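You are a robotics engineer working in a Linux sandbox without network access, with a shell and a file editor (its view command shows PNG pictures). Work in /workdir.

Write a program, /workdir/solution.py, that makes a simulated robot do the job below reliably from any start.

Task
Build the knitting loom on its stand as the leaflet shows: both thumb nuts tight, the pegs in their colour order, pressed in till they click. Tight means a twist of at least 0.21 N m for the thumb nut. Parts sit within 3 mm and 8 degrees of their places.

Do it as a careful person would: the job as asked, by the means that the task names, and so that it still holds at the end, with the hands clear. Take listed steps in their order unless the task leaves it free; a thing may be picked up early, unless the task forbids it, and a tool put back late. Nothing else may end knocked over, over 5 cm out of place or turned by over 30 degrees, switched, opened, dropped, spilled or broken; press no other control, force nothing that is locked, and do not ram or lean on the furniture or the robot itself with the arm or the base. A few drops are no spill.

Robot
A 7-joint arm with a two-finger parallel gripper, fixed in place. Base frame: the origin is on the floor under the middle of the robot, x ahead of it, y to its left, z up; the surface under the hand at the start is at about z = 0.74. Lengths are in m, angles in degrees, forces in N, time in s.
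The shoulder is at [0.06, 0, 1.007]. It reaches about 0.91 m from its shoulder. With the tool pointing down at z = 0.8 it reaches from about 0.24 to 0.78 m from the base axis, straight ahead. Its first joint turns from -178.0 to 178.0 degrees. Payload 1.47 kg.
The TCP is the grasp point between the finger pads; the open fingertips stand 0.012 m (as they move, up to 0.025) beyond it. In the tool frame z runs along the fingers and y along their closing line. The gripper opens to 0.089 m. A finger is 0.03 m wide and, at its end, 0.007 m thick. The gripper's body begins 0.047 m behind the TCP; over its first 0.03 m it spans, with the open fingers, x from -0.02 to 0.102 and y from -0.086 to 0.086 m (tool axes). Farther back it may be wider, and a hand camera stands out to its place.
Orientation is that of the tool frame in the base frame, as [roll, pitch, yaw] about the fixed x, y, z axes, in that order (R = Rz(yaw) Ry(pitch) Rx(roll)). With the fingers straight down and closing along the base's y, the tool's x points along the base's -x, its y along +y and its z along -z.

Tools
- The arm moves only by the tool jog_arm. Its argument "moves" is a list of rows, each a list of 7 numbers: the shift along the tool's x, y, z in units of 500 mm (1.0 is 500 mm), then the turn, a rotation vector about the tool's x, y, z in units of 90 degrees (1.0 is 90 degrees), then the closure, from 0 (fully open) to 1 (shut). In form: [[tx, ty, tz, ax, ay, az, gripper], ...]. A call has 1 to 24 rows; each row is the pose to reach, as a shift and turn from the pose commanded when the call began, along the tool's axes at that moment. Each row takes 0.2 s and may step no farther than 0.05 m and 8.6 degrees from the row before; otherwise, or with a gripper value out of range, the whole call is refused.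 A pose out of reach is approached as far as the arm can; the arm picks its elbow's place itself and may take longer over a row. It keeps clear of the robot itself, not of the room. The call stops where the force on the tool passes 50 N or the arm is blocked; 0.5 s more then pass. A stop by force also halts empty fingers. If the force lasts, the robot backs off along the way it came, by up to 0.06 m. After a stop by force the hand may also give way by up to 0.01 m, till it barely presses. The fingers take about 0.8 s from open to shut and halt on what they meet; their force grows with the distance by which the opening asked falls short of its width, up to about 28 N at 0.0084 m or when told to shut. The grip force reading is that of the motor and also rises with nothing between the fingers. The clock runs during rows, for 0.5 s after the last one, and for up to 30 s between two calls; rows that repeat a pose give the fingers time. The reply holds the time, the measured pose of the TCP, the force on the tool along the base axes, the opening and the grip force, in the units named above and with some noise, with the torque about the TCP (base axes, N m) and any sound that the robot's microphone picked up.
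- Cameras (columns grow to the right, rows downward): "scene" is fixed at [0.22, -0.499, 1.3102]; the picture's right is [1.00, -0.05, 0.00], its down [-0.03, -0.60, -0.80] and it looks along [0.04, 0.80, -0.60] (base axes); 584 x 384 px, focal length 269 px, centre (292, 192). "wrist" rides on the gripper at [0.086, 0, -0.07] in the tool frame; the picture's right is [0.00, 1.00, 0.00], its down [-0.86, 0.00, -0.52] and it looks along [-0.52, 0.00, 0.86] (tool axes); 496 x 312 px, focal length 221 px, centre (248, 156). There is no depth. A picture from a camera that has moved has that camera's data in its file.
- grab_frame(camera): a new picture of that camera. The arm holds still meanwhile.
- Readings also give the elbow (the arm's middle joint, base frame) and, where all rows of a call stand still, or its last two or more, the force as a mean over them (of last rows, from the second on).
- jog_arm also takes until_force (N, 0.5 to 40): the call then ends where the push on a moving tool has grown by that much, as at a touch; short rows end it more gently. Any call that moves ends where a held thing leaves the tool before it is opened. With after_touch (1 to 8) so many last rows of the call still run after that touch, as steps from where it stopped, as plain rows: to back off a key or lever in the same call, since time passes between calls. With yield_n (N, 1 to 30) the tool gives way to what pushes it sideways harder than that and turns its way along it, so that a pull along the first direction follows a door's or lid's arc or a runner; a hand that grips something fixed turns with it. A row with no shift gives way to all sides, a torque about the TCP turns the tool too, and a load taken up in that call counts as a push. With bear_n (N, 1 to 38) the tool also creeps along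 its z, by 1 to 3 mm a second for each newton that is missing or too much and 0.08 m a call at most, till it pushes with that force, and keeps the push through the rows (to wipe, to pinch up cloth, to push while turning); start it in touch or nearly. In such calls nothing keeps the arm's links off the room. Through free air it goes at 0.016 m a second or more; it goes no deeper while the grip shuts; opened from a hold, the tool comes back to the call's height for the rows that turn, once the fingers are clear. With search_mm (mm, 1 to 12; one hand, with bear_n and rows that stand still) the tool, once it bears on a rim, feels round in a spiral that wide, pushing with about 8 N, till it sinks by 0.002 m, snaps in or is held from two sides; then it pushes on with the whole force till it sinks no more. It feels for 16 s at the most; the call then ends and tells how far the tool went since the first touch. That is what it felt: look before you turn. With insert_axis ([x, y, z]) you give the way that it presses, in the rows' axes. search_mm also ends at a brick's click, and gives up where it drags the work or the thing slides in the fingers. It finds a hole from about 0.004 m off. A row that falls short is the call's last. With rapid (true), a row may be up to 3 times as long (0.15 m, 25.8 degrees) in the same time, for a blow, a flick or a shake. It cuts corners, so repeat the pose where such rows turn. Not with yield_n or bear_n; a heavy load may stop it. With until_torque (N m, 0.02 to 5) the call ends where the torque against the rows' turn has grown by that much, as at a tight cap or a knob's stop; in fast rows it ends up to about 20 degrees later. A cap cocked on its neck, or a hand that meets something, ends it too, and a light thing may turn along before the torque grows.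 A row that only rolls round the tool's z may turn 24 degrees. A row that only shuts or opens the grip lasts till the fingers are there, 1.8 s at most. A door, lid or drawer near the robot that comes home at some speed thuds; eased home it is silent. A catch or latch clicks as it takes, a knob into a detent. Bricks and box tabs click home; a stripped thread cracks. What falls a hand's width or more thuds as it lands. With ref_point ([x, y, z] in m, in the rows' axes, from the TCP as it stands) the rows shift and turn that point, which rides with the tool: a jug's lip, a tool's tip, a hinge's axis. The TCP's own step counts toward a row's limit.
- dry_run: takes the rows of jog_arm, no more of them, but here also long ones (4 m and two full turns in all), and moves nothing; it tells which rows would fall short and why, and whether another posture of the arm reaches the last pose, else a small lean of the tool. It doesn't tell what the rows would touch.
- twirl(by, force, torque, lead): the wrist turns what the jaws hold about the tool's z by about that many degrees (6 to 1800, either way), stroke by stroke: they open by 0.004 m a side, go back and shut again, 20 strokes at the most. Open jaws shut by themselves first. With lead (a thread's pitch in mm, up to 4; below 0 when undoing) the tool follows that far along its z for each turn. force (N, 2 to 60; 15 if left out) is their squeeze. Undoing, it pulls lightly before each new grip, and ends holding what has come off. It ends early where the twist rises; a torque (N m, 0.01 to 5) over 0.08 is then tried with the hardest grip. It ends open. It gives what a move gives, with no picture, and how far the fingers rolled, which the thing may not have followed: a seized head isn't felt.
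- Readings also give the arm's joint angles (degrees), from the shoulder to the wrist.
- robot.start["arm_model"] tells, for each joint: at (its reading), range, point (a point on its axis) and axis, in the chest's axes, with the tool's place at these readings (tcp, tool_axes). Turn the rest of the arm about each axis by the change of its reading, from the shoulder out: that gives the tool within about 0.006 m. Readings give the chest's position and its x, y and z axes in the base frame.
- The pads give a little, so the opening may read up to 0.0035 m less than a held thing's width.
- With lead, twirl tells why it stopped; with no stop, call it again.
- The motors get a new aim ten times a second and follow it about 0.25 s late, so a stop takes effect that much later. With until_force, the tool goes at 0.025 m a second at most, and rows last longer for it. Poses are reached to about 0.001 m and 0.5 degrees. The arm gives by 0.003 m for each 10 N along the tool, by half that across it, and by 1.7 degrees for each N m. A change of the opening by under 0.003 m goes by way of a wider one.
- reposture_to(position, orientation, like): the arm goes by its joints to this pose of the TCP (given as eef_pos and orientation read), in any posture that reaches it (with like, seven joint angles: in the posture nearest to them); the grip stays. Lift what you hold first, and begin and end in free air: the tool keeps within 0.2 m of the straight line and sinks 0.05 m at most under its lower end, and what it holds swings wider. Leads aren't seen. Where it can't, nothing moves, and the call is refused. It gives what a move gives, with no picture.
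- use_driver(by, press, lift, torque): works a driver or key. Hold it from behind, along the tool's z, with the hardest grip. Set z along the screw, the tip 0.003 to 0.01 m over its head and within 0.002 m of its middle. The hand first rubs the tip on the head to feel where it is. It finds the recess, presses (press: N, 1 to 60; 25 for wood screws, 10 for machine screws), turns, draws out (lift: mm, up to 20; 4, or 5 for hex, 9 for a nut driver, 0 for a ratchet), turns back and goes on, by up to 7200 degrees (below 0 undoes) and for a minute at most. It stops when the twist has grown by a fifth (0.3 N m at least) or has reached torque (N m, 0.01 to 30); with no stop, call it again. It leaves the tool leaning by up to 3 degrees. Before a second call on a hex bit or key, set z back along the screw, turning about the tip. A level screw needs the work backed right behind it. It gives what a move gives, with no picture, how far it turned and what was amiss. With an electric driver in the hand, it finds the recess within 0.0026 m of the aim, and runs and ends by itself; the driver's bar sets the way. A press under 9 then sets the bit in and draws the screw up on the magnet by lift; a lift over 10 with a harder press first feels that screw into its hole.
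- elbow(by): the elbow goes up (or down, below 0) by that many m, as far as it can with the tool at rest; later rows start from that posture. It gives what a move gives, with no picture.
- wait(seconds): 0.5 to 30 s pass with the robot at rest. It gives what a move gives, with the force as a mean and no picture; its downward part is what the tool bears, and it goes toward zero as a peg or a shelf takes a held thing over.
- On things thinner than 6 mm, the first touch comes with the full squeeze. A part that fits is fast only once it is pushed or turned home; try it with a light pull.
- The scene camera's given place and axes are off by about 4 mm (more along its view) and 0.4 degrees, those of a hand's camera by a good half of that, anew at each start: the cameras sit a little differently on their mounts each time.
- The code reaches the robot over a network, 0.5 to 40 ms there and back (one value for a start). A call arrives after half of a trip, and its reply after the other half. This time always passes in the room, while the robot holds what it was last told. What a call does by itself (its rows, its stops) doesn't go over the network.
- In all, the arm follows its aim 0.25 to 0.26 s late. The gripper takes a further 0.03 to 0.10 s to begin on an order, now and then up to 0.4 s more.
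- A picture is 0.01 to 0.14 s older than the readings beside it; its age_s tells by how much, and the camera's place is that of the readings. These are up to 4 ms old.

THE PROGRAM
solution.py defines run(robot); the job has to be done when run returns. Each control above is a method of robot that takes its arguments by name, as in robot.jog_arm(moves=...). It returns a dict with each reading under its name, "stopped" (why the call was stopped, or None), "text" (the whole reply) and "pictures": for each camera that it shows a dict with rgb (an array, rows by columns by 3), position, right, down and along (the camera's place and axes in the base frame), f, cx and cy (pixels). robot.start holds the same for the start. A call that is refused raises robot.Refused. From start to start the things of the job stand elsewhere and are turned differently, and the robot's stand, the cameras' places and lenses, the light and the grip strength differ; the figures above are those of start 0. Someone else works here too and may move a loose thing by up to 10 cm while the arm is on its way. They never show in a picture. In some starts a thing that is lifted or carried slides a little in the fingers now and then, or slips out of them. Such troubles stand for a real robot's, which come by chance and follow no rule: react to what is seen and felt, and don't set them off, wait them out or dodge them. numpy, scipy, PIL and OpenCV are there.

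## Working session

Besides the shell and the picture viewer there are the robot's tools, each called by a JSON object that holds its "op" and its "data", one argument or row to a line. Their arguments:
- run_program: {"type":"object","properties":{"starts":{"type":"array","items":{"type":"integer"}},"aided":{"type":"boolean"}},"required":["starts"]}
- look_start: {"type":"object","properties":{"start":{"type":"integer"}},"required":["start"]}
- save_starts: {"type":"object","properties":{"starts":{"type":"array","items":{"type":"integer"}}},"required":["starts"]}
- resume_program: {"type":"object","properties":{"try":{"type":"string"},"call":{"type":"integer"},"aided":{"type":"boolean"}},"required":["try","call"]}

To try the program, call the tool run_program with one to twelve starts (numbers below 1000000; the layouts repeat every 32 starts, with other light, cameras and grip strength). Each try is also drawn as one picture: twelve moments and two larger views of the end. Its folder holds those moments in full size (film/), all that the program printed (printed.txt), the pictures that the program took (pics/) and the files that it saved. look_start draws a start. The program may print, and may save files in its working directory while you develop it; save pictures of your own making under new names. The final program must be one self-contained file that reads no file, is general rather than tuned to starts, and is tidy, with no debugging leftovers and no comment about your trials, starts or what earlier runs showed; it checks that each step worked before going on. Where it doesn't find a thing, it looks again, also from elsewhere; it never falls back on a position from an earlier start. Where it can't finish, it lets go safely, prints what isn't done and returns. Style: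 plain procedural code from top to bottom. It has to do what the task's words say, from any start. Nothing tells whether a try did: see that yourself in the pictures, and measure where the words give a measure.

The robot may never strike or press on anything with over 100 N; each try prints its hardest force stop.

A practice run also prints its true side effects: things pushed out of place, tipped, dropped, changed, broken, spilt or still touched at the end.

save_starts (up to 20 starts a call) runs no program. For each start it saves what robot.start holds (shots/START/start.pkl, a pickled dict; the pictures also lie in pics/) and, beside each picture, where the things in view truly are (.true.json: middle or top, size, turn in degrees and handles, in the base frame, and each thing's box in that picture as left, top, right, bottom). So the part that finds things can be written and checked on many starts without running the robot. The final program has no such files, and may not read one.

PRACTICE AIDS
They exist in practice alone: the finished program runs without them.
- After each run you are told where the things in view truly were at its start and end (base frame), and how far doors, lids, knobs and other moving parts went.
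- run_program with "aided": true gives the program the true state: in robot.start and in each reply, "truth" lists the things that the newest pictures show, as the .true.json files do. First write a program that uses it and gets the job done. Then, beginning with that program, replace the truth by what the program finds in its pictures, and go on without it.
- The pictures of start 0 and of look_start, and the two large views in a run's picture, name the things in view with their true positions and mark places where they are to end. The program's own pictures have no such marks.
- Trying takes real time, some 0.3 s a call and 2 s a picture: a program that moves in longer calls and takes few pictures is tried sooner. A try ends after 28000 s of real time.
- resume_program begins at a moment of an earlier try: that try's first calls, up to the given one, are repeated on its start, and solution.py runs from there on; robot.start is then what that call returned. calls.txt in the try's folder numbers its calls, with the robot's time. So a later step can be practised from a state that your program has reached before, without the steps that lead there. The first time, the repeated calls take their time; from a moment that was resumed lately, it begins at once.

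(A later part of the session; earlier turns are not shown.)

```bash
cd /workdir && cat src/a_head.py src/b_room.py src/c_arm.py
```

```text
"""Builds the knitting loom: sleeves, ring, thumb nuts, then the pegs in the leaflet's colour order.

Lengths are in m and angles in degrees. The board frame lies on the table under the middle of the
mat, with u toward the peg racks and v toward the leaflet. A part has a place "p" (the middle of its
lower end as built in) and axes "R" (the third runs from that end to its top).
"""
import functools
import itertools
import re

import cv2
import numpy as np
from scipy import ndimage
from scipy.optimize import least_squares
from scipy.spatial.transform import Rotation

UP = np.array([0.0, 0.0, 1.0])
FULL_OPENING = 0.0888
PAD_HALF = 0.015
WRIST_REACH = 0.73
CAMERA_AT = np.array([0.086, 0.0, -0.07])
CAMERA_AXES = np.array([[0.0, 1.0, 0.0], [-0.85564, 0.0, -0.51758], [-0.51758, 0.0, 0.85564]])

# The kit. Heights on the board count from the table, those of the loom from the stand's top.
MAT_TOP = 0.009
MAT_CHROMA = np.array([0.052, 0.065])
RACK_TOP = 0.022
STAND_TOP = 0.0265
RACK_ROWS = -0.075 + 0.056 * np.arange(4)
RACK_HOLES = np.array([[0.182 + 0.048 * i, v, RACK_TOP] for v in RACK_ROWS for i in range(3)])
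ROD_OFFSET = 0.105
ROD_LENGTH = 0.0875
RING_HEIGHT = 0.014
PEG_ANGLES = np.radians(15 + 30 * np.arange(12))
PEG_HOLES = np.stack([0.055 * np.cos(PEG_ANGLES), 0.055 * np.sin(PEG_ANGLES), np.full(12, RING_HEIGHT)], 1)
PIN_DEPTH = 0.010
PEG_HEAD = 0.041  # the height of a peg's widest part
THREAD_LENGTH = 0.0073
THREAD_PITCH = 1.25  # mm
NUT_TORQUE = 0.3  # N m
COLOURS = ("pink", "teal", "yellow")
STEPS = [("sleeve", "wood"), ("ring", "wood"), ("nut", "yellow")] + [("peg", colour) for colour in COLOURS]
PANEL_AT = np.array([0.134, 0.049, 0.0])  # the leaflet's view from above, on its page
PANEL_SCALE = 0.462

# Round parts as convex pieces, each a list of (height, radius).
PROFILE = {
    "peg": [[(0.0, 0.0022), (0.002, 0.003), (0.010, 0.003)],
            [(0.010, 0.0055), (0.036, 0.0055)],
            [(0.036, 0.0055), (0.041, 0.007), (0.0445, 0.0055), (0.047, 0.002)]],
    "sleeve": [[(0.0, 0.010), (0.055, 0.010)]],
    "nut": [[(0.0, 0.0075), (0.005, 0.0075)], [(0.005, 0.014), (0.014, 0.014)]],
    "rod": [[(0.0, 0.004), (ROD_LENGTH, 0.004)]],
}
LENGTH = {kind: pieces[-1][-1][0] for kind, pieces in PROFILE.items()}
SPACE = {"space": 0.035, "ring space": 0.12}
LEAST_MATCH = {"sleeve": 0.55, "ring": 0.68, "nut": 0.3, "peg": 0.3}  # of a built-in part with its picture

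# Holds: how high the fingertips stand on a part gripped from above; heights and leans for other grips.
TIPS_AT = {"peg": (0.016, 0.028), "sleeve": (0.028, 0.040), "nut": (0.004, 0.006)}
GRIP_AT = {"peg": (0.017, 0.025, 0.040), "sleeve": (0.012, 0.028, 0.043), "nut": (0.0095,)}
LEANS = [side * lean for lean in (15, 30, 45, 60, 70, 90, 110, 120, 135, 150) for side in (1, -1)]
LEAN_COST = {"peg": 10, "sleeve": 90, "nut": 70, "ring": 0}
WIDE_GAP, NARROW_GAP, LEAVE_GAP = 0.010, 0.005, 0.008  # how much wider than a part the fingers open
PUSH_OPENING = 0.007
MOVE_COST = 50
GOOD_ENOUGH = 160

# The first pictures: the board's (u, v) that each aims at, the camera's place from there, and the way of its top.
SURVEY = [((-0.29, -0.02), (0, -0.02, 0.25), None), ((-0.10, -0.11), (0, 0, 0.23), None),
          ((0.06, -0.11), (0, 0, 0.23), None), ((0.22, -0.11), (0, 0, 0.23), None),
          ((0.23, 0.0), (0.08, -0.05, 0.16), 20), ((0.34, -0.02), (0.02, 0, 0.24), None),
          ((0.27, 0.14), (0, -0.02, 0.23), 90), ((0.21, 0.01), (-0.08, 0, 0.17), 170),
          ((0.23, -0.02), (0, -0.15, 0.2), 130), ((0.11, 0.15), (0, -0.03, 0.23), 90),
          ((-0.12, 0.10), (0, -0.02, 0.25), None)]

ARM = {}     # the arm's model
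NOW = {}     # the latest readings, the commanded pose and what is held
ROOM = {}    # where the board, the stand and the leaflet are, and the hand camera's mounting error
PARTS = []   # the loose and the built-in parts


class Trouble(Exception):
    """A step did not work out."""


class GiveUp(Exception):
    """The job can't be finished."""


# ---------------------------------------------------------------- geometry

def unit(v):
    v = np.asarray(v, float)
    return v / np.maximum(np.linalg.norm(v, axis=-1, keepdims=True), 1e-12)


def turn(axis, degrees):
    return Rotation.from_rotvec(np.radians(np.asarray(degrees, float))[..., None] * np.asarray(axis, float)).as_matrix()


def angle(a, b):
    return np.degrees(np.arccos(np.clip((unit(a) * unit(b)).sum(-1), -1, 1)))


def bearing(v):
    return np.degrees(np.arctan2(v[..., 1], v[..., 0]))


def axes_along(axis):
    """Axes whose third is the given one and whose second is level."""
    z = unit(axis)
    y = unit(np.cross(UP, z) + [0, 1e-9, 0])
    return np.stack([np.cross(y, z), y, z], -1)


def grid(*ranges):
    return np.stack(np.meshgrid(*ranges, indexing="ij"), -1).reshape(-1, len(ranges))


def placed(thing, local):
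    return thing["p"] + np.asarray(local, float) @ thing["R"].T


def within(thing, points):
    return (np.asarray(points, float) - thing["p"]) @ thing["R"]


def middle(part):
    return placed(part, [0, 0, LENGTH.get(part["kind"], RING_HEIGHT) / 2])


def outward(point):
    """The level direction from the shoulder to a point."""
    return unit((point - ARM["points"][0]) * [1, 1, 0])


# ---------------------------------------------------------------- what the arm may run into

def solid(thing, centre, half, corner=0.0, bore=0.0, floor=False):
    """A box in a thing's axes, with rounded upright edges and maybe a bore. Fingers may all but touch a floor."""
    return {"p": placed(thing, centre), "R": thing["R"], "half": np.array(half, float),
            "corner": corner, "bore": bore, "floor": floor}


def column(thing, x, y, low, high, radius, bore=0.0):
    return solid(thing, [x, y, (low + high) / 2], [radius, radius, (high - low) / 2], radius, bore)


def distance(body, points):
    local = np.abs(within(body, points))
    x, y = (local[..., :2] - body["half"][:2] + body["corner"]).T
    flat = np.hypot(np.maximum(x, 0), np.maximum(y, 0)) + np.minimum(np.maximum(x, y), 0) - body["corner"]
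    if body["bore"]:
        flat = np.maximum(flat, body["bore"] - np.hypot(local[..., 0], local[..., 1]).T)
    tall = local[..., 2].T - body["half"][2]
    return (np.hypot(np.maximum(flat, 0), np.maximum(tall, 0)) + np.minimum(np.maximum(flat, tall), 0)).T


def part_solids(part):
    if part["kind"] == "ring":
        h = RING_HEIGHT / 2
        return [column(part, 0, 0, 0, RING_HEIGHT, 0.069, 0.040)] + [
            solid(part, [side * 0.09, 0, h], [0.030, 0.014, h], 0.013) for side in (-1, 1)]
    return [column(part, 0, 0, piece[0][0], piece[-1][0], max(r for _, r in piece)) for piece in PROFILE[part["kind"]]]


def furniture():
    """Table, mat, racks, pins and stand."""
    board, stand = ROOM["board"], ROOM["stand"]
    h = (STAND_TOP - MAT_TOP) / 2
    return ([solid(board, [0, 0.2, -0.4], [0.8, 0.4, 0.4], floor=True),
             solid(board, [0.002, 0, 0], [0.31, 0.14, MAT_TOP], floor=True),
             solid(board, [0.002, 0, 0], [0.31, 0.14, MAT_TOP - 0.005]),
             solid(stand, [0, 0, -h], [0.13, 0.075, h], 0.035, floor=True),
             solid(stand, [0, 0, -h - 0.005], [0.13, 0.075, h], 0.035)]
            + [solid(board, [0.23, v, 0], [0.06, 0.012, RACK_TOP]) for v in RACK_ROWS]
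            + [column(board, side * 0.105, -0.095, 0, RACK_TOP, 0.003) for side in (-1, 1)]
            + [column(stand, side * ROD_OFFSET, 0, 0, ROD_LENGTH, 0.004) for side in (-1, 1)])


def obstacles(*but):
    board, page = ROOM["board"], ROOM["page"]
    doubt = page["doubt"]
    bodies = furniture() + [
        solid(page, [0, 0.10, -0.1], [0.21 + 5 * doubt, 0.20 + doubt, 0.1 + doubt]),
        solid(board, [0, 0.56, 0], [2, 0.2, 2]),
        solid(board, [-0.78, 0.2, 0], [0.2, 0.5, 2]),
        solid(board, [0.88, 0.2, 0], [0.2, 0.5, 2]),
        column({"p": ROOM["scene camera"], "R": np.eye(3)}, 0, 0, -0.03, 0.03, 0.03)]
    return bodies + [body for part in PARTS if not any(part is other for other in but) for body in part_solids(part)]


def reach_of_tips(opening):
    """How far the fingertips stand beyond the TCP."""
    return np.sqrt(0.055 ** 2 - (0.035465 - (FULL_OPENING - opening) / 2) ** 2) - 0.030039


def balls(points, radius):
    return np.hstack([np.asarray(points, float), np.full((len(points), 1), radius)])


@functools.lru_cache(64)
def hand(opening):
    """Balls (x, y, z, radius) in the tool's axes that cover fingers, gripper, camera and last link."""
    across = np.linspace(-PAD_HALF, PAD_HALF, 7)
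    boss = 0.0095 * turn([0, 1, 0], np.arange(-90, 91, 30))[:, :, 2] + [0, 0.0155, -0.017]
    finger = np.vstack([
        balls(grid(across, [0, 0.0072], [0]), 0),
        balls(grid([-PAD_HALF, PAD_HALF], [0, 0.0072], -0.005 * np.arange(1, 7)), 0),
        balls(grid(np.linspace(-0.0118, 0.0118, 5), [0.0037], -0.004 - 0.006 * np.arange(6)), 0.0037),
        balls(boss, 0),
        balls(grid([-0.005, 0, 0.005], [0.011], [-0.014, -0.021]), 0.0045),
        balls(grid([-0.008, 0, 0.008], [0.009], [-0.047]), 0.009),
        balls(grid([-0.004, 0.004], [0.008, 0.022], [-0.061]), 0.013),
        balls([[0, 0.034, -0.070]], 0.014)])
    finger[:, 1:3] += [opening / 2, reach_of_tips(opening)]
    link = (finger[-1, 1:3] + [0.035, -0.0895]) / 2
    finger = np.vstack([finger, [0, *link, 0.022]])
    return np.vstack([
        finger, finger * [1, -1, 1, 1],
        balls(grid([-0.016, 0.016], [-0.036, -0.012, 0.012, 0.036], [-0.056]), 0.011),
        balls(grid([0], [-0.026, 0, 0.026], [-0.070]), 0.026),
        balls(grid([0], [-0.022, 0.022], [-0.095, -0.125]), 0.043),
        balls(grid([-0.042], [-0.007, 0.007], [-0.098, -0.118]), 0.020),
        balls([[0.0925, 0, -0.081]], 0.023),
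        balls(np.linspace([0.042, 0, -0.120], [0.075, 0, -0.094], 3), 0.012),
        balls(grid([0], [0], [-0.16, -0.195, -0.23, -0.26]), 0.054)])


def part_balls(part):
    """Balls in a part's own axes that cover it."""
    if part["kind"] == "ring":
        arms = grid([-0.105, -0.08, 0.08, 0.105], [-0.007, 0.007], [0])
        return balls(np.vstack([PEG_HOLES * [0.9, 0.9, 0], PEG_HOLES * [1.1, 1.1, 0], arms]) + [0, 0, 0.007], 0.009)
    if part["kind"] == "nut":
        return balls([[0, 0, 0.007]], 0.015)
    radius = max(r for _, r in PROFILE[part["kind"]][-1])
    return balls(grid([0], [0], np.linspace(radius / 2, LENGTH[part["kind"]] - radius / 2, 6)), radius)


def spread(shape, p, R):
    """The balls of a shape at each of several poses."""
    centres = p[:, None] + shape[:, :3] @ R.transpose(0, 2, 1)
    return np.concatenate([centres, np.broadcast_to(shape[:, 3:], (*centres.shape[:2], 1))], 2)


def clearance(shapes, bodies, enough=0.02):
    """For each row of balls, the least gap to any of the bodies."""
    gaps = np.full(len(shapes), enough)
    small = (shapes[..., 3] < 0.005).all(0)
    for group in (shapes[:, small], shapes[:, ~small]):
        if group.size == 0:
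            continue
        low, high = ((group[..., :3] + side * (group[..., 3:] + enough)).T.astype(np.float32, order="C") for side in (-1, 1))
        lowest, highest = low.min((1, 2)), high.max((1, 2))
        for body in bodies:
            extent = np.abs(body["R"]) @ body["half"]
            least, most = (body["p"] - extent).tolist(), (body["p"] + extent).tolist()
            if (lowest > most).any() or (highest < least).any():
                continue
            ball, row = np.nonzero((low[0] < most[0]) & (high[0] > least[0]) & (low[1] < most[1])
                                   & (high[1] > least[1]) & (low[2] < most[2]) & (high[2] > least[2]))
            near = group[row, ball]
            gap = distance(body, near[:, :3]) - near[:, 3]
            if body["floor"]:
                gap[(gap > 0.0005) & (near[:, 3] < 0.005)] = enough
            np.minimum.at(gaps, row, gap)
    return gaps


# ---------------------------------------------------------------- the arm

def learn_arm(start):
    model, chest = start["arm_model"], np.array(start["chest position"])
    limits = np.array(model["range"]) + [6, -6]
    limits[3, 0], limits[5] = 22, [-70, 145]
    ARM.update(at=np.array(model["at"]), limits=limits, points=model["point"] + chest, axes=unit(model["axis"]),
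               tcp=model["tcp"] + chest, frame=np.array(model["tool_axes"]).T)


def forward(q):
    """The tool's places and axes, and the joints' points and axes, for rows of joint angles."""
    R, shift = np.tile(np.eye(3), (len(q), 1, 1)), np.zeros((len(q), 3))
    points, axes = [], []
    for j, (axis, point) in enumerate(zip(ARM["axes"], ARM["points"])):
        points.append(R @ point + shift)
        axes.append(R @ axis)
        R = R @ turn(axis, q[:, j] - ARM["at"][j])
        shift = points[-1] - R @ point
    return R @ ARM["tcp"] + shift, R @ ARM["frame"], np.stack(points, 1), np.stack(axes, 1)


def solve(p, R, q, steps=20):
    """Joint angles near q for rows of tool poses, the upper arm little twisted, and whether they get there."""
    low, high = ARM["limits"].T
    for step in range(steps + 1):
        at, axes_at, points, axes = forward(q)
        left = R @ axes_at.transpose(0, 2, 1)
        spin = (left - left.transpose(0, 2, 1))[:, [2, 0, 1], [1, 2, 0]]
        spin = unit(spin) * np.arctan2(np.linalg.norm(spin, axis=1), np.trace(left, 0, 1, 2) - 1)[:, None]
        error = np.hstack([p - at, 0.3 * spin])
        if step == steps:
            return q, (np.linalg.norm(error, axis=1) < 0.001) & (np.abs(q[:, 6]) < high[6])
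        jacobian = np.concatenate([np.cross(axes, at[:, None] - points), 0.3 * axes], 2)
        pull = np.radians(q) * [0, 0, -0.12, 0, 0, 0, 0] * (step < steps - 6)
        rest = error - np.einsum("nji,nj->ni", jacobian, pull)
        damped = jacobian.transpose(0, 2, 1) @ jacobian + 4e-4 * np.eye(6)
        change = pull + (jacobian @ np.linalg.solve(damped, rest[..., None]))[..., 0]
        q = q + np.degrees(change * np.minimum(1, 0.4 / (np.abs(change).max(1, keepdims=True) + 1e-9)))
        q = np.hstack([np.clip(q[:, :6], low[:6], high[:6]), (q[:, 6:] + 180) % 360 - 180])


def posture(p, R):
    q = np.tile([0.0, 20, 0, 90, 0, 70, 0], (len(p), 1))
    q[:, 0] = bearing(p - 0.25 * R[:, :, 2] - ARM["points"][0])
    between = forward(q)[1].transpose(0, 2, 1) @ R
    q[:, 6] = np.degrees(np.arctan2(between[:, 1, 0] - between[:, 0, 1], between[:, 0, 0] + between[:, 1, 1]))
    return solve(p, R, q)


def awkwardness(q):
    """Grows for a twisted wrist and for a folded or stretched elbow."""
    return (0.5 * np.abs(q[:, 4]) + 0.3 * np.abs(q[:, 6])
            + 3 * np.maximum(q[:, 3] - 145, 0) + 3 * np.maximum(45 - q[:, 3], 0))


def arm_clearance(q, shape, bodies):
    """The least gap of the hand's shape and of the forearm, to the bodies and to the robot's own trunk."""
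    p, R, points, _ = forward(q)
    share = np.linspace(0, 1, 5)[:, None]
    links = np.concatenate([points[:, 3, None] * share + points[:, 4, None] * (1 - share),
                            (points[:, 4] + p - 0.247 * R[:, :, 2])[:, None] / 2], 1)
    links = np.concatenate([links, np.full((*links.shape[:2], 1), 0.07)], 2)
    shapes = np.concatenate([spread(shape, p, R), links], 1)
    shoulder = {"p": ARM["points"][0], "R": np.eye(3)}
    trunk = [column(shoulder, 0, 0, -1.0, -0.25, 0.22), column(shoulder, 0, 0, -0.3, 0.06, 0.12)]
    return np.minimum(clearance(shapes, bodies), clearance(shapes[:, :-5], trunk))


def carried():
    """The hand as it is now, with what it holds."""
    shape, held = hand(round(NOW["opening"], 3)), NOW["held"]
    if held is None:
        return shape
    return np.vstack([shape, spread(part_balls(held["part"]), held["p"][None], held["R"][None])[0]])


def postures_along(stops):
    return np.vstack([np.linspace(a, b, 3 + int(np.abs((b - a) * [2, 2, 2, 2, 1, 1, 0.5]).max() / 3))
                      for a, b in zip(stops, stops[1:])])


def near_edge(points):
    """How far points lie out toward the table's edges, from where a falling part is safe."""
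    u, v, _ = within(ROOM["board"], points).T
    return np.maximum(np.abs(u) - 0.27, 0) + np.maximum(-0.06 - v, 0)


def effort(stops):
    """How far the joints turn along a row of postures, and more for each stop, most of all for a folded elbow.

    A part is best carried low and well inside the table's edges."""
    cost = np.linalg.norm(np.diff(stops, axis=0), axis=1).sum() + np.sum(20 + 8 * np.maximum(stops[:, 3] - 145, 0))
    if NOW["held"] is None:
        return cost
    path = forward(np.linspace(stops[:-1], stops[1:], 5).reshape(-1, 7))[0]
    return cost + 2000 * (path[:, 2] + 1.5 * near_edge(path)).max()


def route(goal):
    """Postures between here and the goal such that straight joint moves through them touch nothing."""
    shape, bodies = carried(), obstacles(NOW["held"] and NOW["held"]["part"])
    ends = np.array([NOW["q"], goal])
    needed = min(0.016, arm_clearance(ends, shape, bodies).min() - 0.002)
    anchors = np.vstack([ends, ends.mean(0)])
    p, R = forward(anchors)[:2]
    ways = [[]]
    for rise, back in ((0.04, 0), (0.08, 0.02), (0.13, 0.06), (0.05, 0.12), (0.2, 0.15), (0.1, 0.2), (0.28, 0.25)):
        aims = p + rise * UP - back * outward(p)
        aims[2, 2] = max(aims[2, 2], aims[:2, 2].max())
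        lifted = solve(aims, R, anchors, 12)[0]
        lifted[:, 3], lifted[:, 6] = np.minimum(lifted[:, 3], 155), anchors[:, 6]
        first, last, between = lifted
        ways += [[between], [first], [last], [first, last], [first, between, last]]
    first, last = (np.array([q[0] + q[2], -5, 0, 105, 0, 65, q[6]]) for q in ends)
    ways += [[(first + last) / 2], [first, last], [lifted[0], first, last, lifted[1]]]
    for stops in sorted((np.array([ends[0], *way, goal]) for way in ways), key=effort):
        if arm_clearance(postures_along(stops), shape, bodies).min() >= needed:
            return [stop for a, b in zip(stops, stops[1:]) for stop in legs(a, b)]
    raise Trouble("there is no free way for the arm")


def legs(a, b):
    """Halves a joint move until the tool keeps near a straight line."""
    path = forward(np.linspace(a, b, 9))[0]
    astray = np.linalg.norm(path - np.linspace(path[0], path[-1], 9), axis=1).max()
    if astray < 0.13 and path[:, 2].min() > path[[0, -1], 2].min() - 0.03:
        return [b]
    return legs(a, (a + b) / 2) + legs((a + b) / 2, b)


def note(reply, aim=None):
    """Keeps a reply's readings. Without an aim, the arm is commanded to where it is."""
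    NOW.update(reply=reply, p=np.array(reply["eef_pos"]), q=np.array(reply["joint angles"]),
               R=Rotation.from_euler("xyz", reply["orientation"], degrees=True).as_matrix(),
               opening=reply["gripper_width"])
    NOW["aim"], NOW["aim axes"] = aim or (NOW["p"], NOW["R"])
    NOW["clicked"] = NOW.get("clicked") or bool(re.search("heard.*(snap|click)", reply["text"]))
    return reply


def travel(robot, q, p, R):
    """Goes by the joints to a posture with that tool pose. A leg that the arm refuses is jogged slowly."""
    stops = route(q)
    poses = list(zip(*forward(np.array(stops))[:2]))[:-1] + [(p, R)]
    for stop, (place, axes) in zip(stops, poses):
        angles = Rotation.from_matrix(axes).as_euler("xyz", degrees=True)
        try:
            reply = robot.reposture_to(position=place.tolist(), orientation=angles.tolist(), like=stop.tolist())
            note(reply, None if reply["stopped"] else (place, axes))
        except robot.Refused:
            log("refused", NOW["q"].round(), stop.round()) #dev
            for pose in [*zip(*forward(np.linspace(NOW["q"], stop, 5)[1:-1])[:2]), (place, axes)]:
                if not move(robot, *pose, until_force=10):
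                    break
            st("jogged", place); log(NOW["q"].round()) #dev
        if np.linalg.norm(NOW["p"] - place) > (0.01 if place is p else 0.04):
            raise Trouble("the arm was stopped on its way")


def approach(robot, stance):
    """Travels to the start of a stance's way in. A stance that can't be got to is noted as failed."""
    try:
        travel(robot, stance["q"], stance["p"] + stance["way"], stance["R"])
    except Trouble:
        if NOW["held"]:
            check_grip()
        ROOM["failed"].append((stance["p"], stance["R"]))
        raise


def move(robot, p, R=None, opening=None, step=0.04, rest=0, **options):
    """Moves the tool on a straight line, and tells whether it got there unhindered."""
    if opening is not None:
        NOW["grip"] = float(np.clip(1 - opening / FULL_OPENING, 0, 1))
    start, axes = NOW["aim"], NOW["aim axes"]
    R = axes if R is None else R
    shift, spin = (p - start) @ axes, Rotation.from_matrix(axes.T @ R).as_rotvec(degrees=True)
    count = int(max(1, np.ceil(np.linalg.norm(shift) / step), np.ceil(np.linalg.norm(spin) / 8)))
    if count + rest > 24:
        halfway = axes @ Rotation.from_rotvec(spin / 2, degrees=True).as_matrix()
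        return (move(robot, (start + p) / 2, halfway, None, step, 0, **options)
                and move(robot, p, R, None, step, rest, **options))
    shares = np.minimum(np.arange(1, count + rest + 1) / count, 1)
    rows = [[*(share * shift / 0.5).tolist(), *(share * spin / 90).tolist(), NOW["grip"]] for share in shares]
    reply = robot.jog_arm(moves=rows, **options)
    free = not reply["stopped"] and "out of reach" not in reply["text"]
    note(reply, (np.array(p, float), R) if free else None)
    return free


def feel_down(robot):
    """Presses lightly straight down, and feels round in a spiral if the held part stands on an edge."""
    height = NOW["p"][2]
    move(robot, NOW["aim"] - 0.006 * UP, step=0.001, until_force=4)
    st("again", None, height - NOW["p"][2]) #dev
    if NOW["p"][2] > height - 0.002:
        note(robot.jog_arm(moves=[[0] * 6 + [NOW["grip"]]] * 3, bear_n=6, search_mm=3,
                           insert_axis=(-UP @ NOW["aim axes"]).tolist()))


def set_opening(robot, opening):
    move(robot, NOW["aim"], opening=opening, rest=1)


def servo(robot, p):
    """Makes up for what the arm falls short of a near point by."""
    for _ in range(4):
        error = p - NOW["p"]
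        if np.linalg.norm(error * [1, 1, 0.7]) < 0.0006 or np.linalg.norm(NOW["reply"]["ft_force"]) > 4:
            return
        move(robot, NOW["aim"] + 0.7 * error)
```

```bash
cd /workdir && cat src/d_cam.py src/e_cal.py src/g_look.py
```

```text
# ---------------------------------------------------------------- pictures

def project(view, points):
    local = (np.asarray(points) - view["position"]) @ view["axes"].T
    return view["centre"] + view["f"] * local[..., :2] / np.maximum(local[..., 2:], 1e-3)


def rays(view, pixels):
    flat = (np.asarray(pixels, float) - view["centre"]) / view["f"]
    return unit(flat @ view["axes"][:2] + view["axes"][2])


def on_plane(view, pixels, point, normal=UP):
    ways = rays(view, pixels)
    return view["position"] + ways * ((point - view["position"]) @ normal / (ways @ normal))[..., None]


def sample(image, pixels):
    """The image's values at an array of pixel places; 0 outside."""
    flat = np.clip(pixels, -9, 9999).astype(np.float32).reshape(-1, 2)
    rows = np.resize(flat, (len(flat) // 1024 + 1, 1024, 2))
    values = cv2.remap(image, rows[..., 0], rows[..., 1], cv2.INTER_LINEAR)
    return values.reshape(-1, *image.shape[2:])[:len(flat)].reshape(*pixels.shape[:-1], *image.shape[2:])


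def as_view(picture):
    return {"rgb": picture["rgb"].astype(np.float32), "f": picture["f"], "position": np.array(picture["position"]),
            "centre": np.array([picture["cx"], picture["cy"]]) - 0.5,
            "axes": np.array([picture["right"], picture["down"], picture["along"]])}


def find_stand_roughly(view):
    """The stand's pose from the red-brown patch of its size in a picture, or None."""
    xs, ys = np.arange(-0.3, 1.0, 0.004), np.arange(-0.9, 0.9, 0.004)
    seen = sample(view["rgb"], project(view, grid(xs, ys, [0.74 + STAND_TOP]))).reshape(len(xs), len(ys), 3)
    tints, usual = -np.diff(np.log(seen + 4)), np.median(-np.diff(np.log(view["rgb"] + 4)), (0, 1))
    red, yellow = np.moveaxis(tints - usual, -1, 0)
    best, stand = 0.07, None
    for least in (0.10, 0.13, 0.16, 0.19, 0.23, 0.28):
        mask = ((red > least) & (red > 0.9 * yellow) & (seen[..., 0] > 46)).astype(np.uint8)
        mask = cv2.morphologyEx(cv2.morphologyEx(mask, cv2.MORPH_CLOSE, np.ones((3, 3))), cv2.MORPH_OPEN, np.ones((7, 7)))
        for contour in cv2.findContours(mask, cv2.RETR_EXTERNAL, cv2.CHAIN_APPROX_NONE)[0]:
            (j, i), size, slant = cv2.minAreaRect(contour)
            hollow = 1 - cv2.contourArea(contour) / (size[0] * size[1] + 1)
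            misfit = abs(max(size) * 0.004 - 0.26) + abs(min(size) * 0.004 - 0.15) + 0.05 * hollow
            if misfit < best:
                p = np.array([xs[0] + i * 0.004, ys[0] + j * 0.004, 0.74 + STAND_TOP])
                R = turn(UP, (90 if size[0] >= size[1] else 0) - slant)
                best, stand = misfit, {"p": p, "R": R if R[:, 1] @ outward(p) > 0 else R @ turn(UP, 180)}
    return stand


def page_at(u, v, yaw, doubt):
    """The leaflet's printed face: x to the right and y up the page from the middle of its lower edge."""
    board = ROOM["board"]
    return {"p": placed(board, [u, v, 0]), "R": board["R"] @ turn(UP, yaw) @ turn([1, 0, 0], 63), "doubt": doubt}


def aim_camera(robot, target, offset, side=None):
    """Brings the hand camera to target + offset, or nearer the robot if it must, facing the target.

    The picture's top points about along side, or wherever the arm has least to travel."""
    shape, bodies = carried(), obstacles(NOW["held"] and NOW["held"]["part"])
    for back, rise in ((0, 0), (0.03, 0.02), (0.07, 0.03), (0.12, 0.04), (0.18, 0.06), (0.26, 0.08)):
        eye = target + offset - back * outward(target) + rise * UP
        R = axes_along(target - eye) @ turn(UP, np.arange(0, 360, 15)) @ CAMERA_AXES
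        p = eye - R @ CAMERA_AT
        q, fine = posture(p, R)
        fine &= arm_clearance(q, shape, bodies) > 0.018
        cost = np.abs(q - NOW["q"]).max(1) + awkwardness(q)
        if side is not None:
            cost += 5 * angle(-R @ CAMERA_AXES[1], side)
        for k in sorted(np.flatnonzero(fine), key=lambda k: cost[k])[:3]:
            try:
                return travel(robot, q[k], p[k], R[k])
            except Trouble:
                continue
    raise Trouble("the camera can't be brought to a view")


def shadow(view, shape):
    """The pixels that a row of balls covers."""
    mask = np.zeros(view["rgb"].shape[:2], np.uint8)
    depth = (shape[:, :3] - view["position"]) @ view["axes"][2]
    for pixel, radius, far in zip(project(view, shape[:, :3]), shape[:, 3], depth):
        if far > radius + 0.01:
            stretch = np.hypot(1, min(1, np.linalg.norm(pixel - view["centre"]) / view["f"]))
            size = stretch * view["f"] * (radius + 0.002) / np.sqrt(far ** 2 - radius ** 2)
            cv2.circle(mask, np.round(pixel).astype(int).tolist(), int(size + 2), 1, -1)
    return mask


def take_picture(robot):
    """A picture of the hand camera; "open" is 1 where the hand doesn't hide the room."""
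    note(robot.wait(seconds=0.5), (NOW["aim"], NOW["aim axes"]))
    view = as_view(robot.grab_frame(camera="wrist")["pictures"]["wrist"])
    view["tool"] = {"p": NOW["p"], "R": NOW["R"]}
    view["open"] = 1 - shadow(view, spread(carried(), NOW["p"][None], NOW["R"][None])[0]).astype(np.float32)
    return prepared(view) if "gains" in ROOM else view


def shows(view, points):
    """Which points the picture shows well, with some room around them."""
    room = cv2.erode(view["open"], np.ones((21, 21)), borderValue=0)
    near = np.linalg.norm(points - view["position"], axis=-1) < 0.4
    return (sample(room, project(view, points)) > 0.5) & near & (angle(view["position"] - points, UP) < 52)


def cover(robot, views, points, most):
    """Takes more pictures until two show each of the points."""
    counts = sum(shows(view, points).astype(int) for view in views) + np.zeros(len(points), int)
    for _ in range(most):
        wanting = points[counts < 2]
        if len(wanting) == 0:
            break
        close = np.linalg.norm(wanting[:, None] - wanting, axis=2) < 0.11
        group = close[close.sum(1).argmax()]
        target = wanting[group].mean(0)
        others = [view["position"] for view in views if shows(view, target[None])[0]] or [target + outward(target)]
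        try:
            aim_camera(robot, target, 0.24 * UP + 0.04 * unit((target - others[-1]) * [1, 1, 0]))
        except Trouble:
            counts[np.flatnonzero(counts < 2)[group]] = 2
            continue
        views.append(take_picture(robot))
        counts += shows(views[-1], points)


def find_bias(views):
    """The shift and turn, fixed in the room, by which the camera's stated pose differs from the tool's readings."""
    slopes = np.vstack([np.hstack([view["tool"]["R"], np.eye(3)]) for view in views])
    shifts = [view["position"] - placed(view["tool"], CAMERA_AT) for view in views]
    turns = Rotation.from_matrix([view["axes"].T @ CAMERA_AXES @ view["tool"]["R"].T for view in views]).as_rotvec()
    return np.linalg.lstsq(slopes, np.column_stack([np.ravel(shifts), turns.ravel()]), rcond=None)[0][3:].T


def remounted(view, mount):
    """The view without that bias, and with the camera shifted and turned on its mount."""
    shift, spin = ROOM["bias"]
    axes = view["axes"] @ Rotation.from_rotvec(spin).as_matrix()
    return dict(view, position=view["position"] - shift + mount[:3] @ axes,
                axes=Rotation.from_rotvec(mount[3:]).as_matrix() @ axes)


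def flatten(view, image, thing, corner, step, size):
    """The image as it lies on a plane of a thing's axes: columns go along x and rows along y, from a corner."""
    lens = np.array([[view["f"], 0, view["centre"][0]], [0, view["f"], view["centre"][1]], [0, 0, 1]])
    plane = np.column_stack([step * thing["R"][:, :2], placed(thing, corner) - view["position"]])
    return cv2.warpPerspective(image, lens @ view["axes"] @ plane, size, flags=cv2.INTER_LINEAR | cv2.WARP_INVERSE_MAP)


def find_holes(view, thing, centre, half, radius=0.003):
    """The pixels of the round dark holes in the wood, on a plane of a thing's axes around a centre."""
    step = 0.0005
    corner = np.asarray(centre) - [half, half, 0]
    red = flatten(view, view["rgb"][..., 0] * view["open"], thing, corner, step, [int(2 * half / step)] * 2)
    k = int(2.3 * radius / step)
    r = np.hypot(*np.mgrid[-k:k + 1, -k:k + 1]) * step
    pattern = np.clip((r - radius) / 0.001 + 0.5, 0, 1).astype(np.float32)
    match = np.pad(cv2.matchTemplate(red, pattern, cv2.TM_CCOEFF_NORMED), k)
    found = []
    for i, j in zip(*np.nonzero((match > 0.7) & (match == cv2.dilate(match, np.ones((k, k)))))):
        window = np.s_[i - k:i + k + 1, j - k:j + k + 1]
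        rim = red[window][(r > 1.6 * radius) & (r < 2.1 * radius)]
        wood, hole = np.median(rim), np.median(red[window][r < 0.5 * radius])
        if hole < 0.62 * wood and rim.min() > 0.65 * wood:
            weight = np.clip((0.8 * wood + 0.2 * hole - red[window]) / (0.5 * (wood - hole)), 0, 1) * (r < 1.7 * radius)
            down, across = ndimage.center_of_mass(weight)
            found.append(project(view, placed(thing, corner + step * np.array([j - k + across, i - k + down, 0]))))
    return np.reshape(found, (-1, 2))


def match_pattern(seen, pattern, yaws, tolerance):
    """The level pose that puts most of a pattern's points on seen ones, and how many those are."""
    best, pose = 0, None
    for yaw in yaws:
        turned = pattern @ turn(UP, yaw).T
        shifts = (seen[:, None] - turned).reshape(-1, 3)
        apart = np.linalg.norm(shifts[:, None] - shifts, axis=2)
        votes = np.maximum(1 - (apart / tolerance) ** 2, 0)
        k = votes.sum(1).argmax()
        if votes[k].sum() > best:
            best, pose = votes[k].sum(), {"p": votes[k] @ shifts / votes[k].sum(), "R": turn(UP, yaw)}
    return pose, best


def pair_up(view, pixels, thing, pattern, tolerance):
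    """The pattern's points and the pixels that show them."""
    seen = on_plane(view, pixels, placed(thing, pattern[0]), thing["R"][:, 2])
    apart = np.linalg.norm(seen[:, None] - placed(thing, pattern), axis=2)
    near = apart.min(1) < tolerance
    return pattern[apart.argmin(1)[near]], pixels[near]


def nudged(thing, change):
    """A pose shifted by change[:3] and turned by the rotation vector change[3:]."""
    return dict(thing, p=thing["p"] + change[:3], R=Rotation.from_rotvec(change[3:]).as_matrix() @ thing["R"])


def calibrate(views):
    """Finds the board's pose and the camera's mounting error from the racks' holes. Tells whether it could."""
    rough, ROOM["bias"] = ROOM["board"], find_bias(views)
    centre = RACK_HOLES.mean(0)
    holes = [find_holes(view, rough, centre, 0.15) for view in views]
    seen = np.vstack([on_plane(view, pixels, placed(rough, centre)) for view, pixels in zip(views, holes)])
    if len(seen) < 30:
        return False
    board = match_pattern(seen, RACK_HOLES, bearing(rough["R"][:, 0]) + np.arange(-6, 7), 0.006)[0]
    pairs = [pair_up(view, pixels, board, RACK_HOLES, 0.008) for view, pixels in zip(views, holes)]

    def board_at(x):
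        return nudged(board, np.r_[x[6:9], 0, 0, x[9]])

    def misfit(x):
        return np.concatenate([(project(remounted(view, x[:6]), placed(board_at(x), points)) - pixels).ravel()
                               for view, (points, pixels) in zip(views, pairs)])

    result = least_squares(misfit, np.zeros(10), loss="cauchy", f_scale=0.3, x_scale=0.001)
    if len(result.fun) < 60 or np.median(np.abs(result.fun)) > 0.4:
        return False
    ROOM.update(board=board_at(result.x), mount=result.x[:6])
    return True


# ---------------------------------------------------------------- looking around

def find_board(robot):
    """Guesses the board's pose from the stand. If no camera shows it, the hand draws back and turns aside."""
    pictures, facing, axes = robot.start["pictures"], outward(NOW["p"]), NOW["R"]
    ROOM["scene camera"] = np.array(pictures["scene"]["position"])
    for swing in (None, 0, -35, 35):
        if swing is not None:
            p = ARM["points"][0] + turn(UP, swing) @ (0.33 * facing + 0.12 * UP)
            move(robot, p, turn(UP, swing) @ axes, rest=2)
            pictures = {camera: robot.grab_frame(camera=camera)["pictures"][camera] for camera in pictures}
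        for camera in ("scene", "wrist"):
            stand = find_stand_roughly(as_view(pictures[camera]))
            if stand is not None:
                ROOM.update(stand=stand, board={"p": placed(stand, [0, -0.05, -STAND_TOP]), "R": stand["R"]})
                ROOM["page"] = page_at(0.03, 0.183, 0, 0.02)
                return
    raise Trouble("the stand is nowhere to be seen")


def work_area(margin=0.0):
    """Points just over the table where parts may lie."""
    points = grid(np.arange(-0.34 - margin, 0.41 + margin, 0.02), np.arange(-0.17, 0.2 + margin, 0.02), [0.025])
    return placed(ROOM["board"], points[(points[:, 1] < 0.16) | (np.abs(points[:, 0] - 0.03) > 0.23)])


def sweep(robot, shift):
    """Pictures of the whole work area."""
    board, views = ROOM["board"], []
    for target, offset, side in SURVEY:
        try:
            aim_camera(robot, placed(board, [*target, 0.015]), board["R"] @ offset + shift,
                       None if side is None else board["R"] @ turn(UP, side)[:, 0])
        except Trouble:
            continue
        views.append(take_picture(robot))
    cover(robot, views, work_area(), 7)
    return views


def close_look(robot, point):
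    """Two near pictures of a point: from its left and its right, or from where the loom doesn't hide it."""
    around = turn(UP, np.arange(0, 360, 22.5)) @ -outward(point)
    offsets = np.vstack([out * around + up * UP for out, up in ((0.076, 0.16), (0.13, 0.13), (0.16, 0.10))])
    lines = balls((point + offsets[:, None] * np.linspace(0.12, 1, 30)[:, None]).reshape(-1, 3), 0)
    loom = [body for part in PARTS if part["built"] for body in part_solids(part)]
    hidden, views = 20 * (0.012 - clearance(lines.reshape(len(offsets), -1, 4), loom, 0.012)), []
    for usual in (offsets[3], offsets[13]):
        offset = offsets[(hidden + np.linalg.norm(offsets - usual, axis=1)).argmin()]
        hidden[angle(offsets, offset) < 33] += 0.3
        try:
            aim_camera(robot, point, offset)
        except Trouble:
            continue
        views.append(take_picture(robot))
    return views


def all_known():
    return len(PARTS) == 17


def identify(robot, views):
    """Finds the missing parts in the views, with a closer look at what is doubtful."""
    for height in (0.021, 0.045, 0.07, 0.095):
        if not any(part["kind"] == "ring" for part in PARTS):
            find_ring(views, height)
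    visited = []
    doubtful = find_parts(views, visited)
    for _ in range(9):
        if all_known() or not doubtful:
            break
        visited.append(doubtful[0])
        views += close_look(robot, doubtful[0])
        doubtful = find_parts(views, visited)
    step = next((step for step in STEPS if vacant(*step)), STEPS[0])
    for place, part in itertools.product(vacant(*step), loose(*step)):  # It may have slid into its place by itself.
        x, y, z = middle(part) - middle(place)
        if np.hypot(x, y) < 0.004 and abs(z) < 0.009:
            part.update(place, fast=False, turned=360000 * max(THREAD_LENGTH - z, 0) / THREAD_PITCH)


def survey(robot):
    """Calibrates the hand camera, and finds the board, the parts, the stand and the leaflet's colour order."""
    find_board(robot)
    set_opening(robot, 0.0)
    views = sweep(robot, np.zeros(3))
    if not calibrate(views):
        views += sweep(robot, -0.03 * outward(ROOM["board"]["p"]))
        if not calibrate(views):
            raise Trouble("the camera can't be calibrated on the peg racks")
    balance_white(views)
    views = [prepared(view) for view in views]
    for u in (0.14, 0.08, 0.20, None):
        if read_leaflet(views):
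            break
        if u is None:
            raise Trouble("the leaflet can't be read")
        aim_camera(robot, placed(ROOM["board"], [u, 0.2, 0.045]), ROOM["board"]["R"] @ [0, -0.14, 0.17])
        views.append(take_picture(robot))
    stand, match, _ = fit_stand(views)
    if match > 0.8:
        ROOM["stand"] = stand
    identify(robot, views)
    search(robot, None)


def forget(part):
    PARTS[:] = [other for other in PARTS if other is not part]


def lose(part, reason):
    """Forgets a part, which is then looked for where it should have been."""
    NOW.update(known=len(PARTS), target=middle(part))
    forget(part)
    raise Trouble(reason)


def review(views):
    """Forgets the loose parts that the views should show but don't."""
    for part in loose():
        telling = [view for view in views if shows(view, middle(part)[None])[0]]
        match, shown = agreement(part, windows(part, telling, others_than(part)))
        if shown > 0.7 and match < (0.5 if part["kind"] == "ring" else 0.25):
            log("gone", desc(part), match, shown) #dev
            forget(part)


def search(robot, near):
    """Looks for what is missing: at a point, around it, and then all over the table."""
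    views, area = NOW.pop("doubting", []), work_area(0.1)
    for stage in range(0 if near is not None else 2, 4):
        if all_known():
            return
        if NOW["opening"] > 0.005:
            set_opening(robot, 0.0)
        if stage == 0:
            views += close_look(robot, near)
        elif stage == 1:
            cover(robot, views, area[np.linalg.norm((area - near)[:, :2], axis=1) < 0.13], 6)
        elif stage == 2:
            views = sweep(robot, 0.02 * UP - 0.02 * outward(ROOM["board"]["p"]))
        else:
            cover(robot, views, area, 10)
        review(views)
        identify(robot, views)
        log("search", stage, len(views), len(PARTS)) #dev


def move_loom(stand):
    """Takes the stand to be at a new pose, with all that is built on it."""
    old = ROOM["stand"]
    for part in PARTS:
        if part["built"]:
            part.update(p=placed(stand, within(old, part["p"])), R=stand["R"] @ old["R"].T @ part["R"])
    ROOM["stand"] = stand


def track_ring(views, freedom):
    """Corrects the built-in ring's pose, and its pegs', from the empty holes. Tells how many were seen."""
    ring = next(part for part in PARTS if part["kind"] == "ring")
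    seen, count = fit_holes(ring, views, np.array([freedom, freedom, 0.0002, 0.001, 0.001, 5 * freedom]))
    log("ring", count, (seen["p"] - ring["p"]) * 1000, bearing(seen["R"][:, 0]) - bearing(ring["R"][:, 0])) #dev
    for part in PARTS:
        if part["built"] and part["kind"] == "peg":
            part["p"] = placed(seen, within(ring, part["p"]))
    ring.update(p=seen["p"], R=seen["R"])
    return count


def locate_loom(robot):
    """Measures where the stand is now, and the ring on it. Gives the pictures."""
    for attempt in range(3):
        stand, views = ROOM["stand"], []
        for side in (-1, 1):
            aim_camera(robot, placed(stand, [0, 0, 0.02]), stand["R"] @ [0.035 * side, -0.04, 0.24 + 0.03 * attempt],
                       stand["R"][:, 1])
            views.append(take_picture(robot))
        seen, match, shown = fit_stand(views)
        log("stand", (seen["p"] - stand["p"]) * 1000, bearing(seen["R"][:, 0]) - bearing(stand["R"][:, 0]), match, shown) #dev
        if match > 0.88 and shown > 0.4:
            move_loom(seen)
            if not vacant("ring", "wood"):
                track_ring(views, 0.002)
            return views
        scene = as_view(robot.grab_frame(camera="scene")["pictures"]["scene"])
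        move_loom(next(filter(None, map(find_stand_roughly, [scene, *views])), seen))
    raise Trouble("the stand can't be made out")
```

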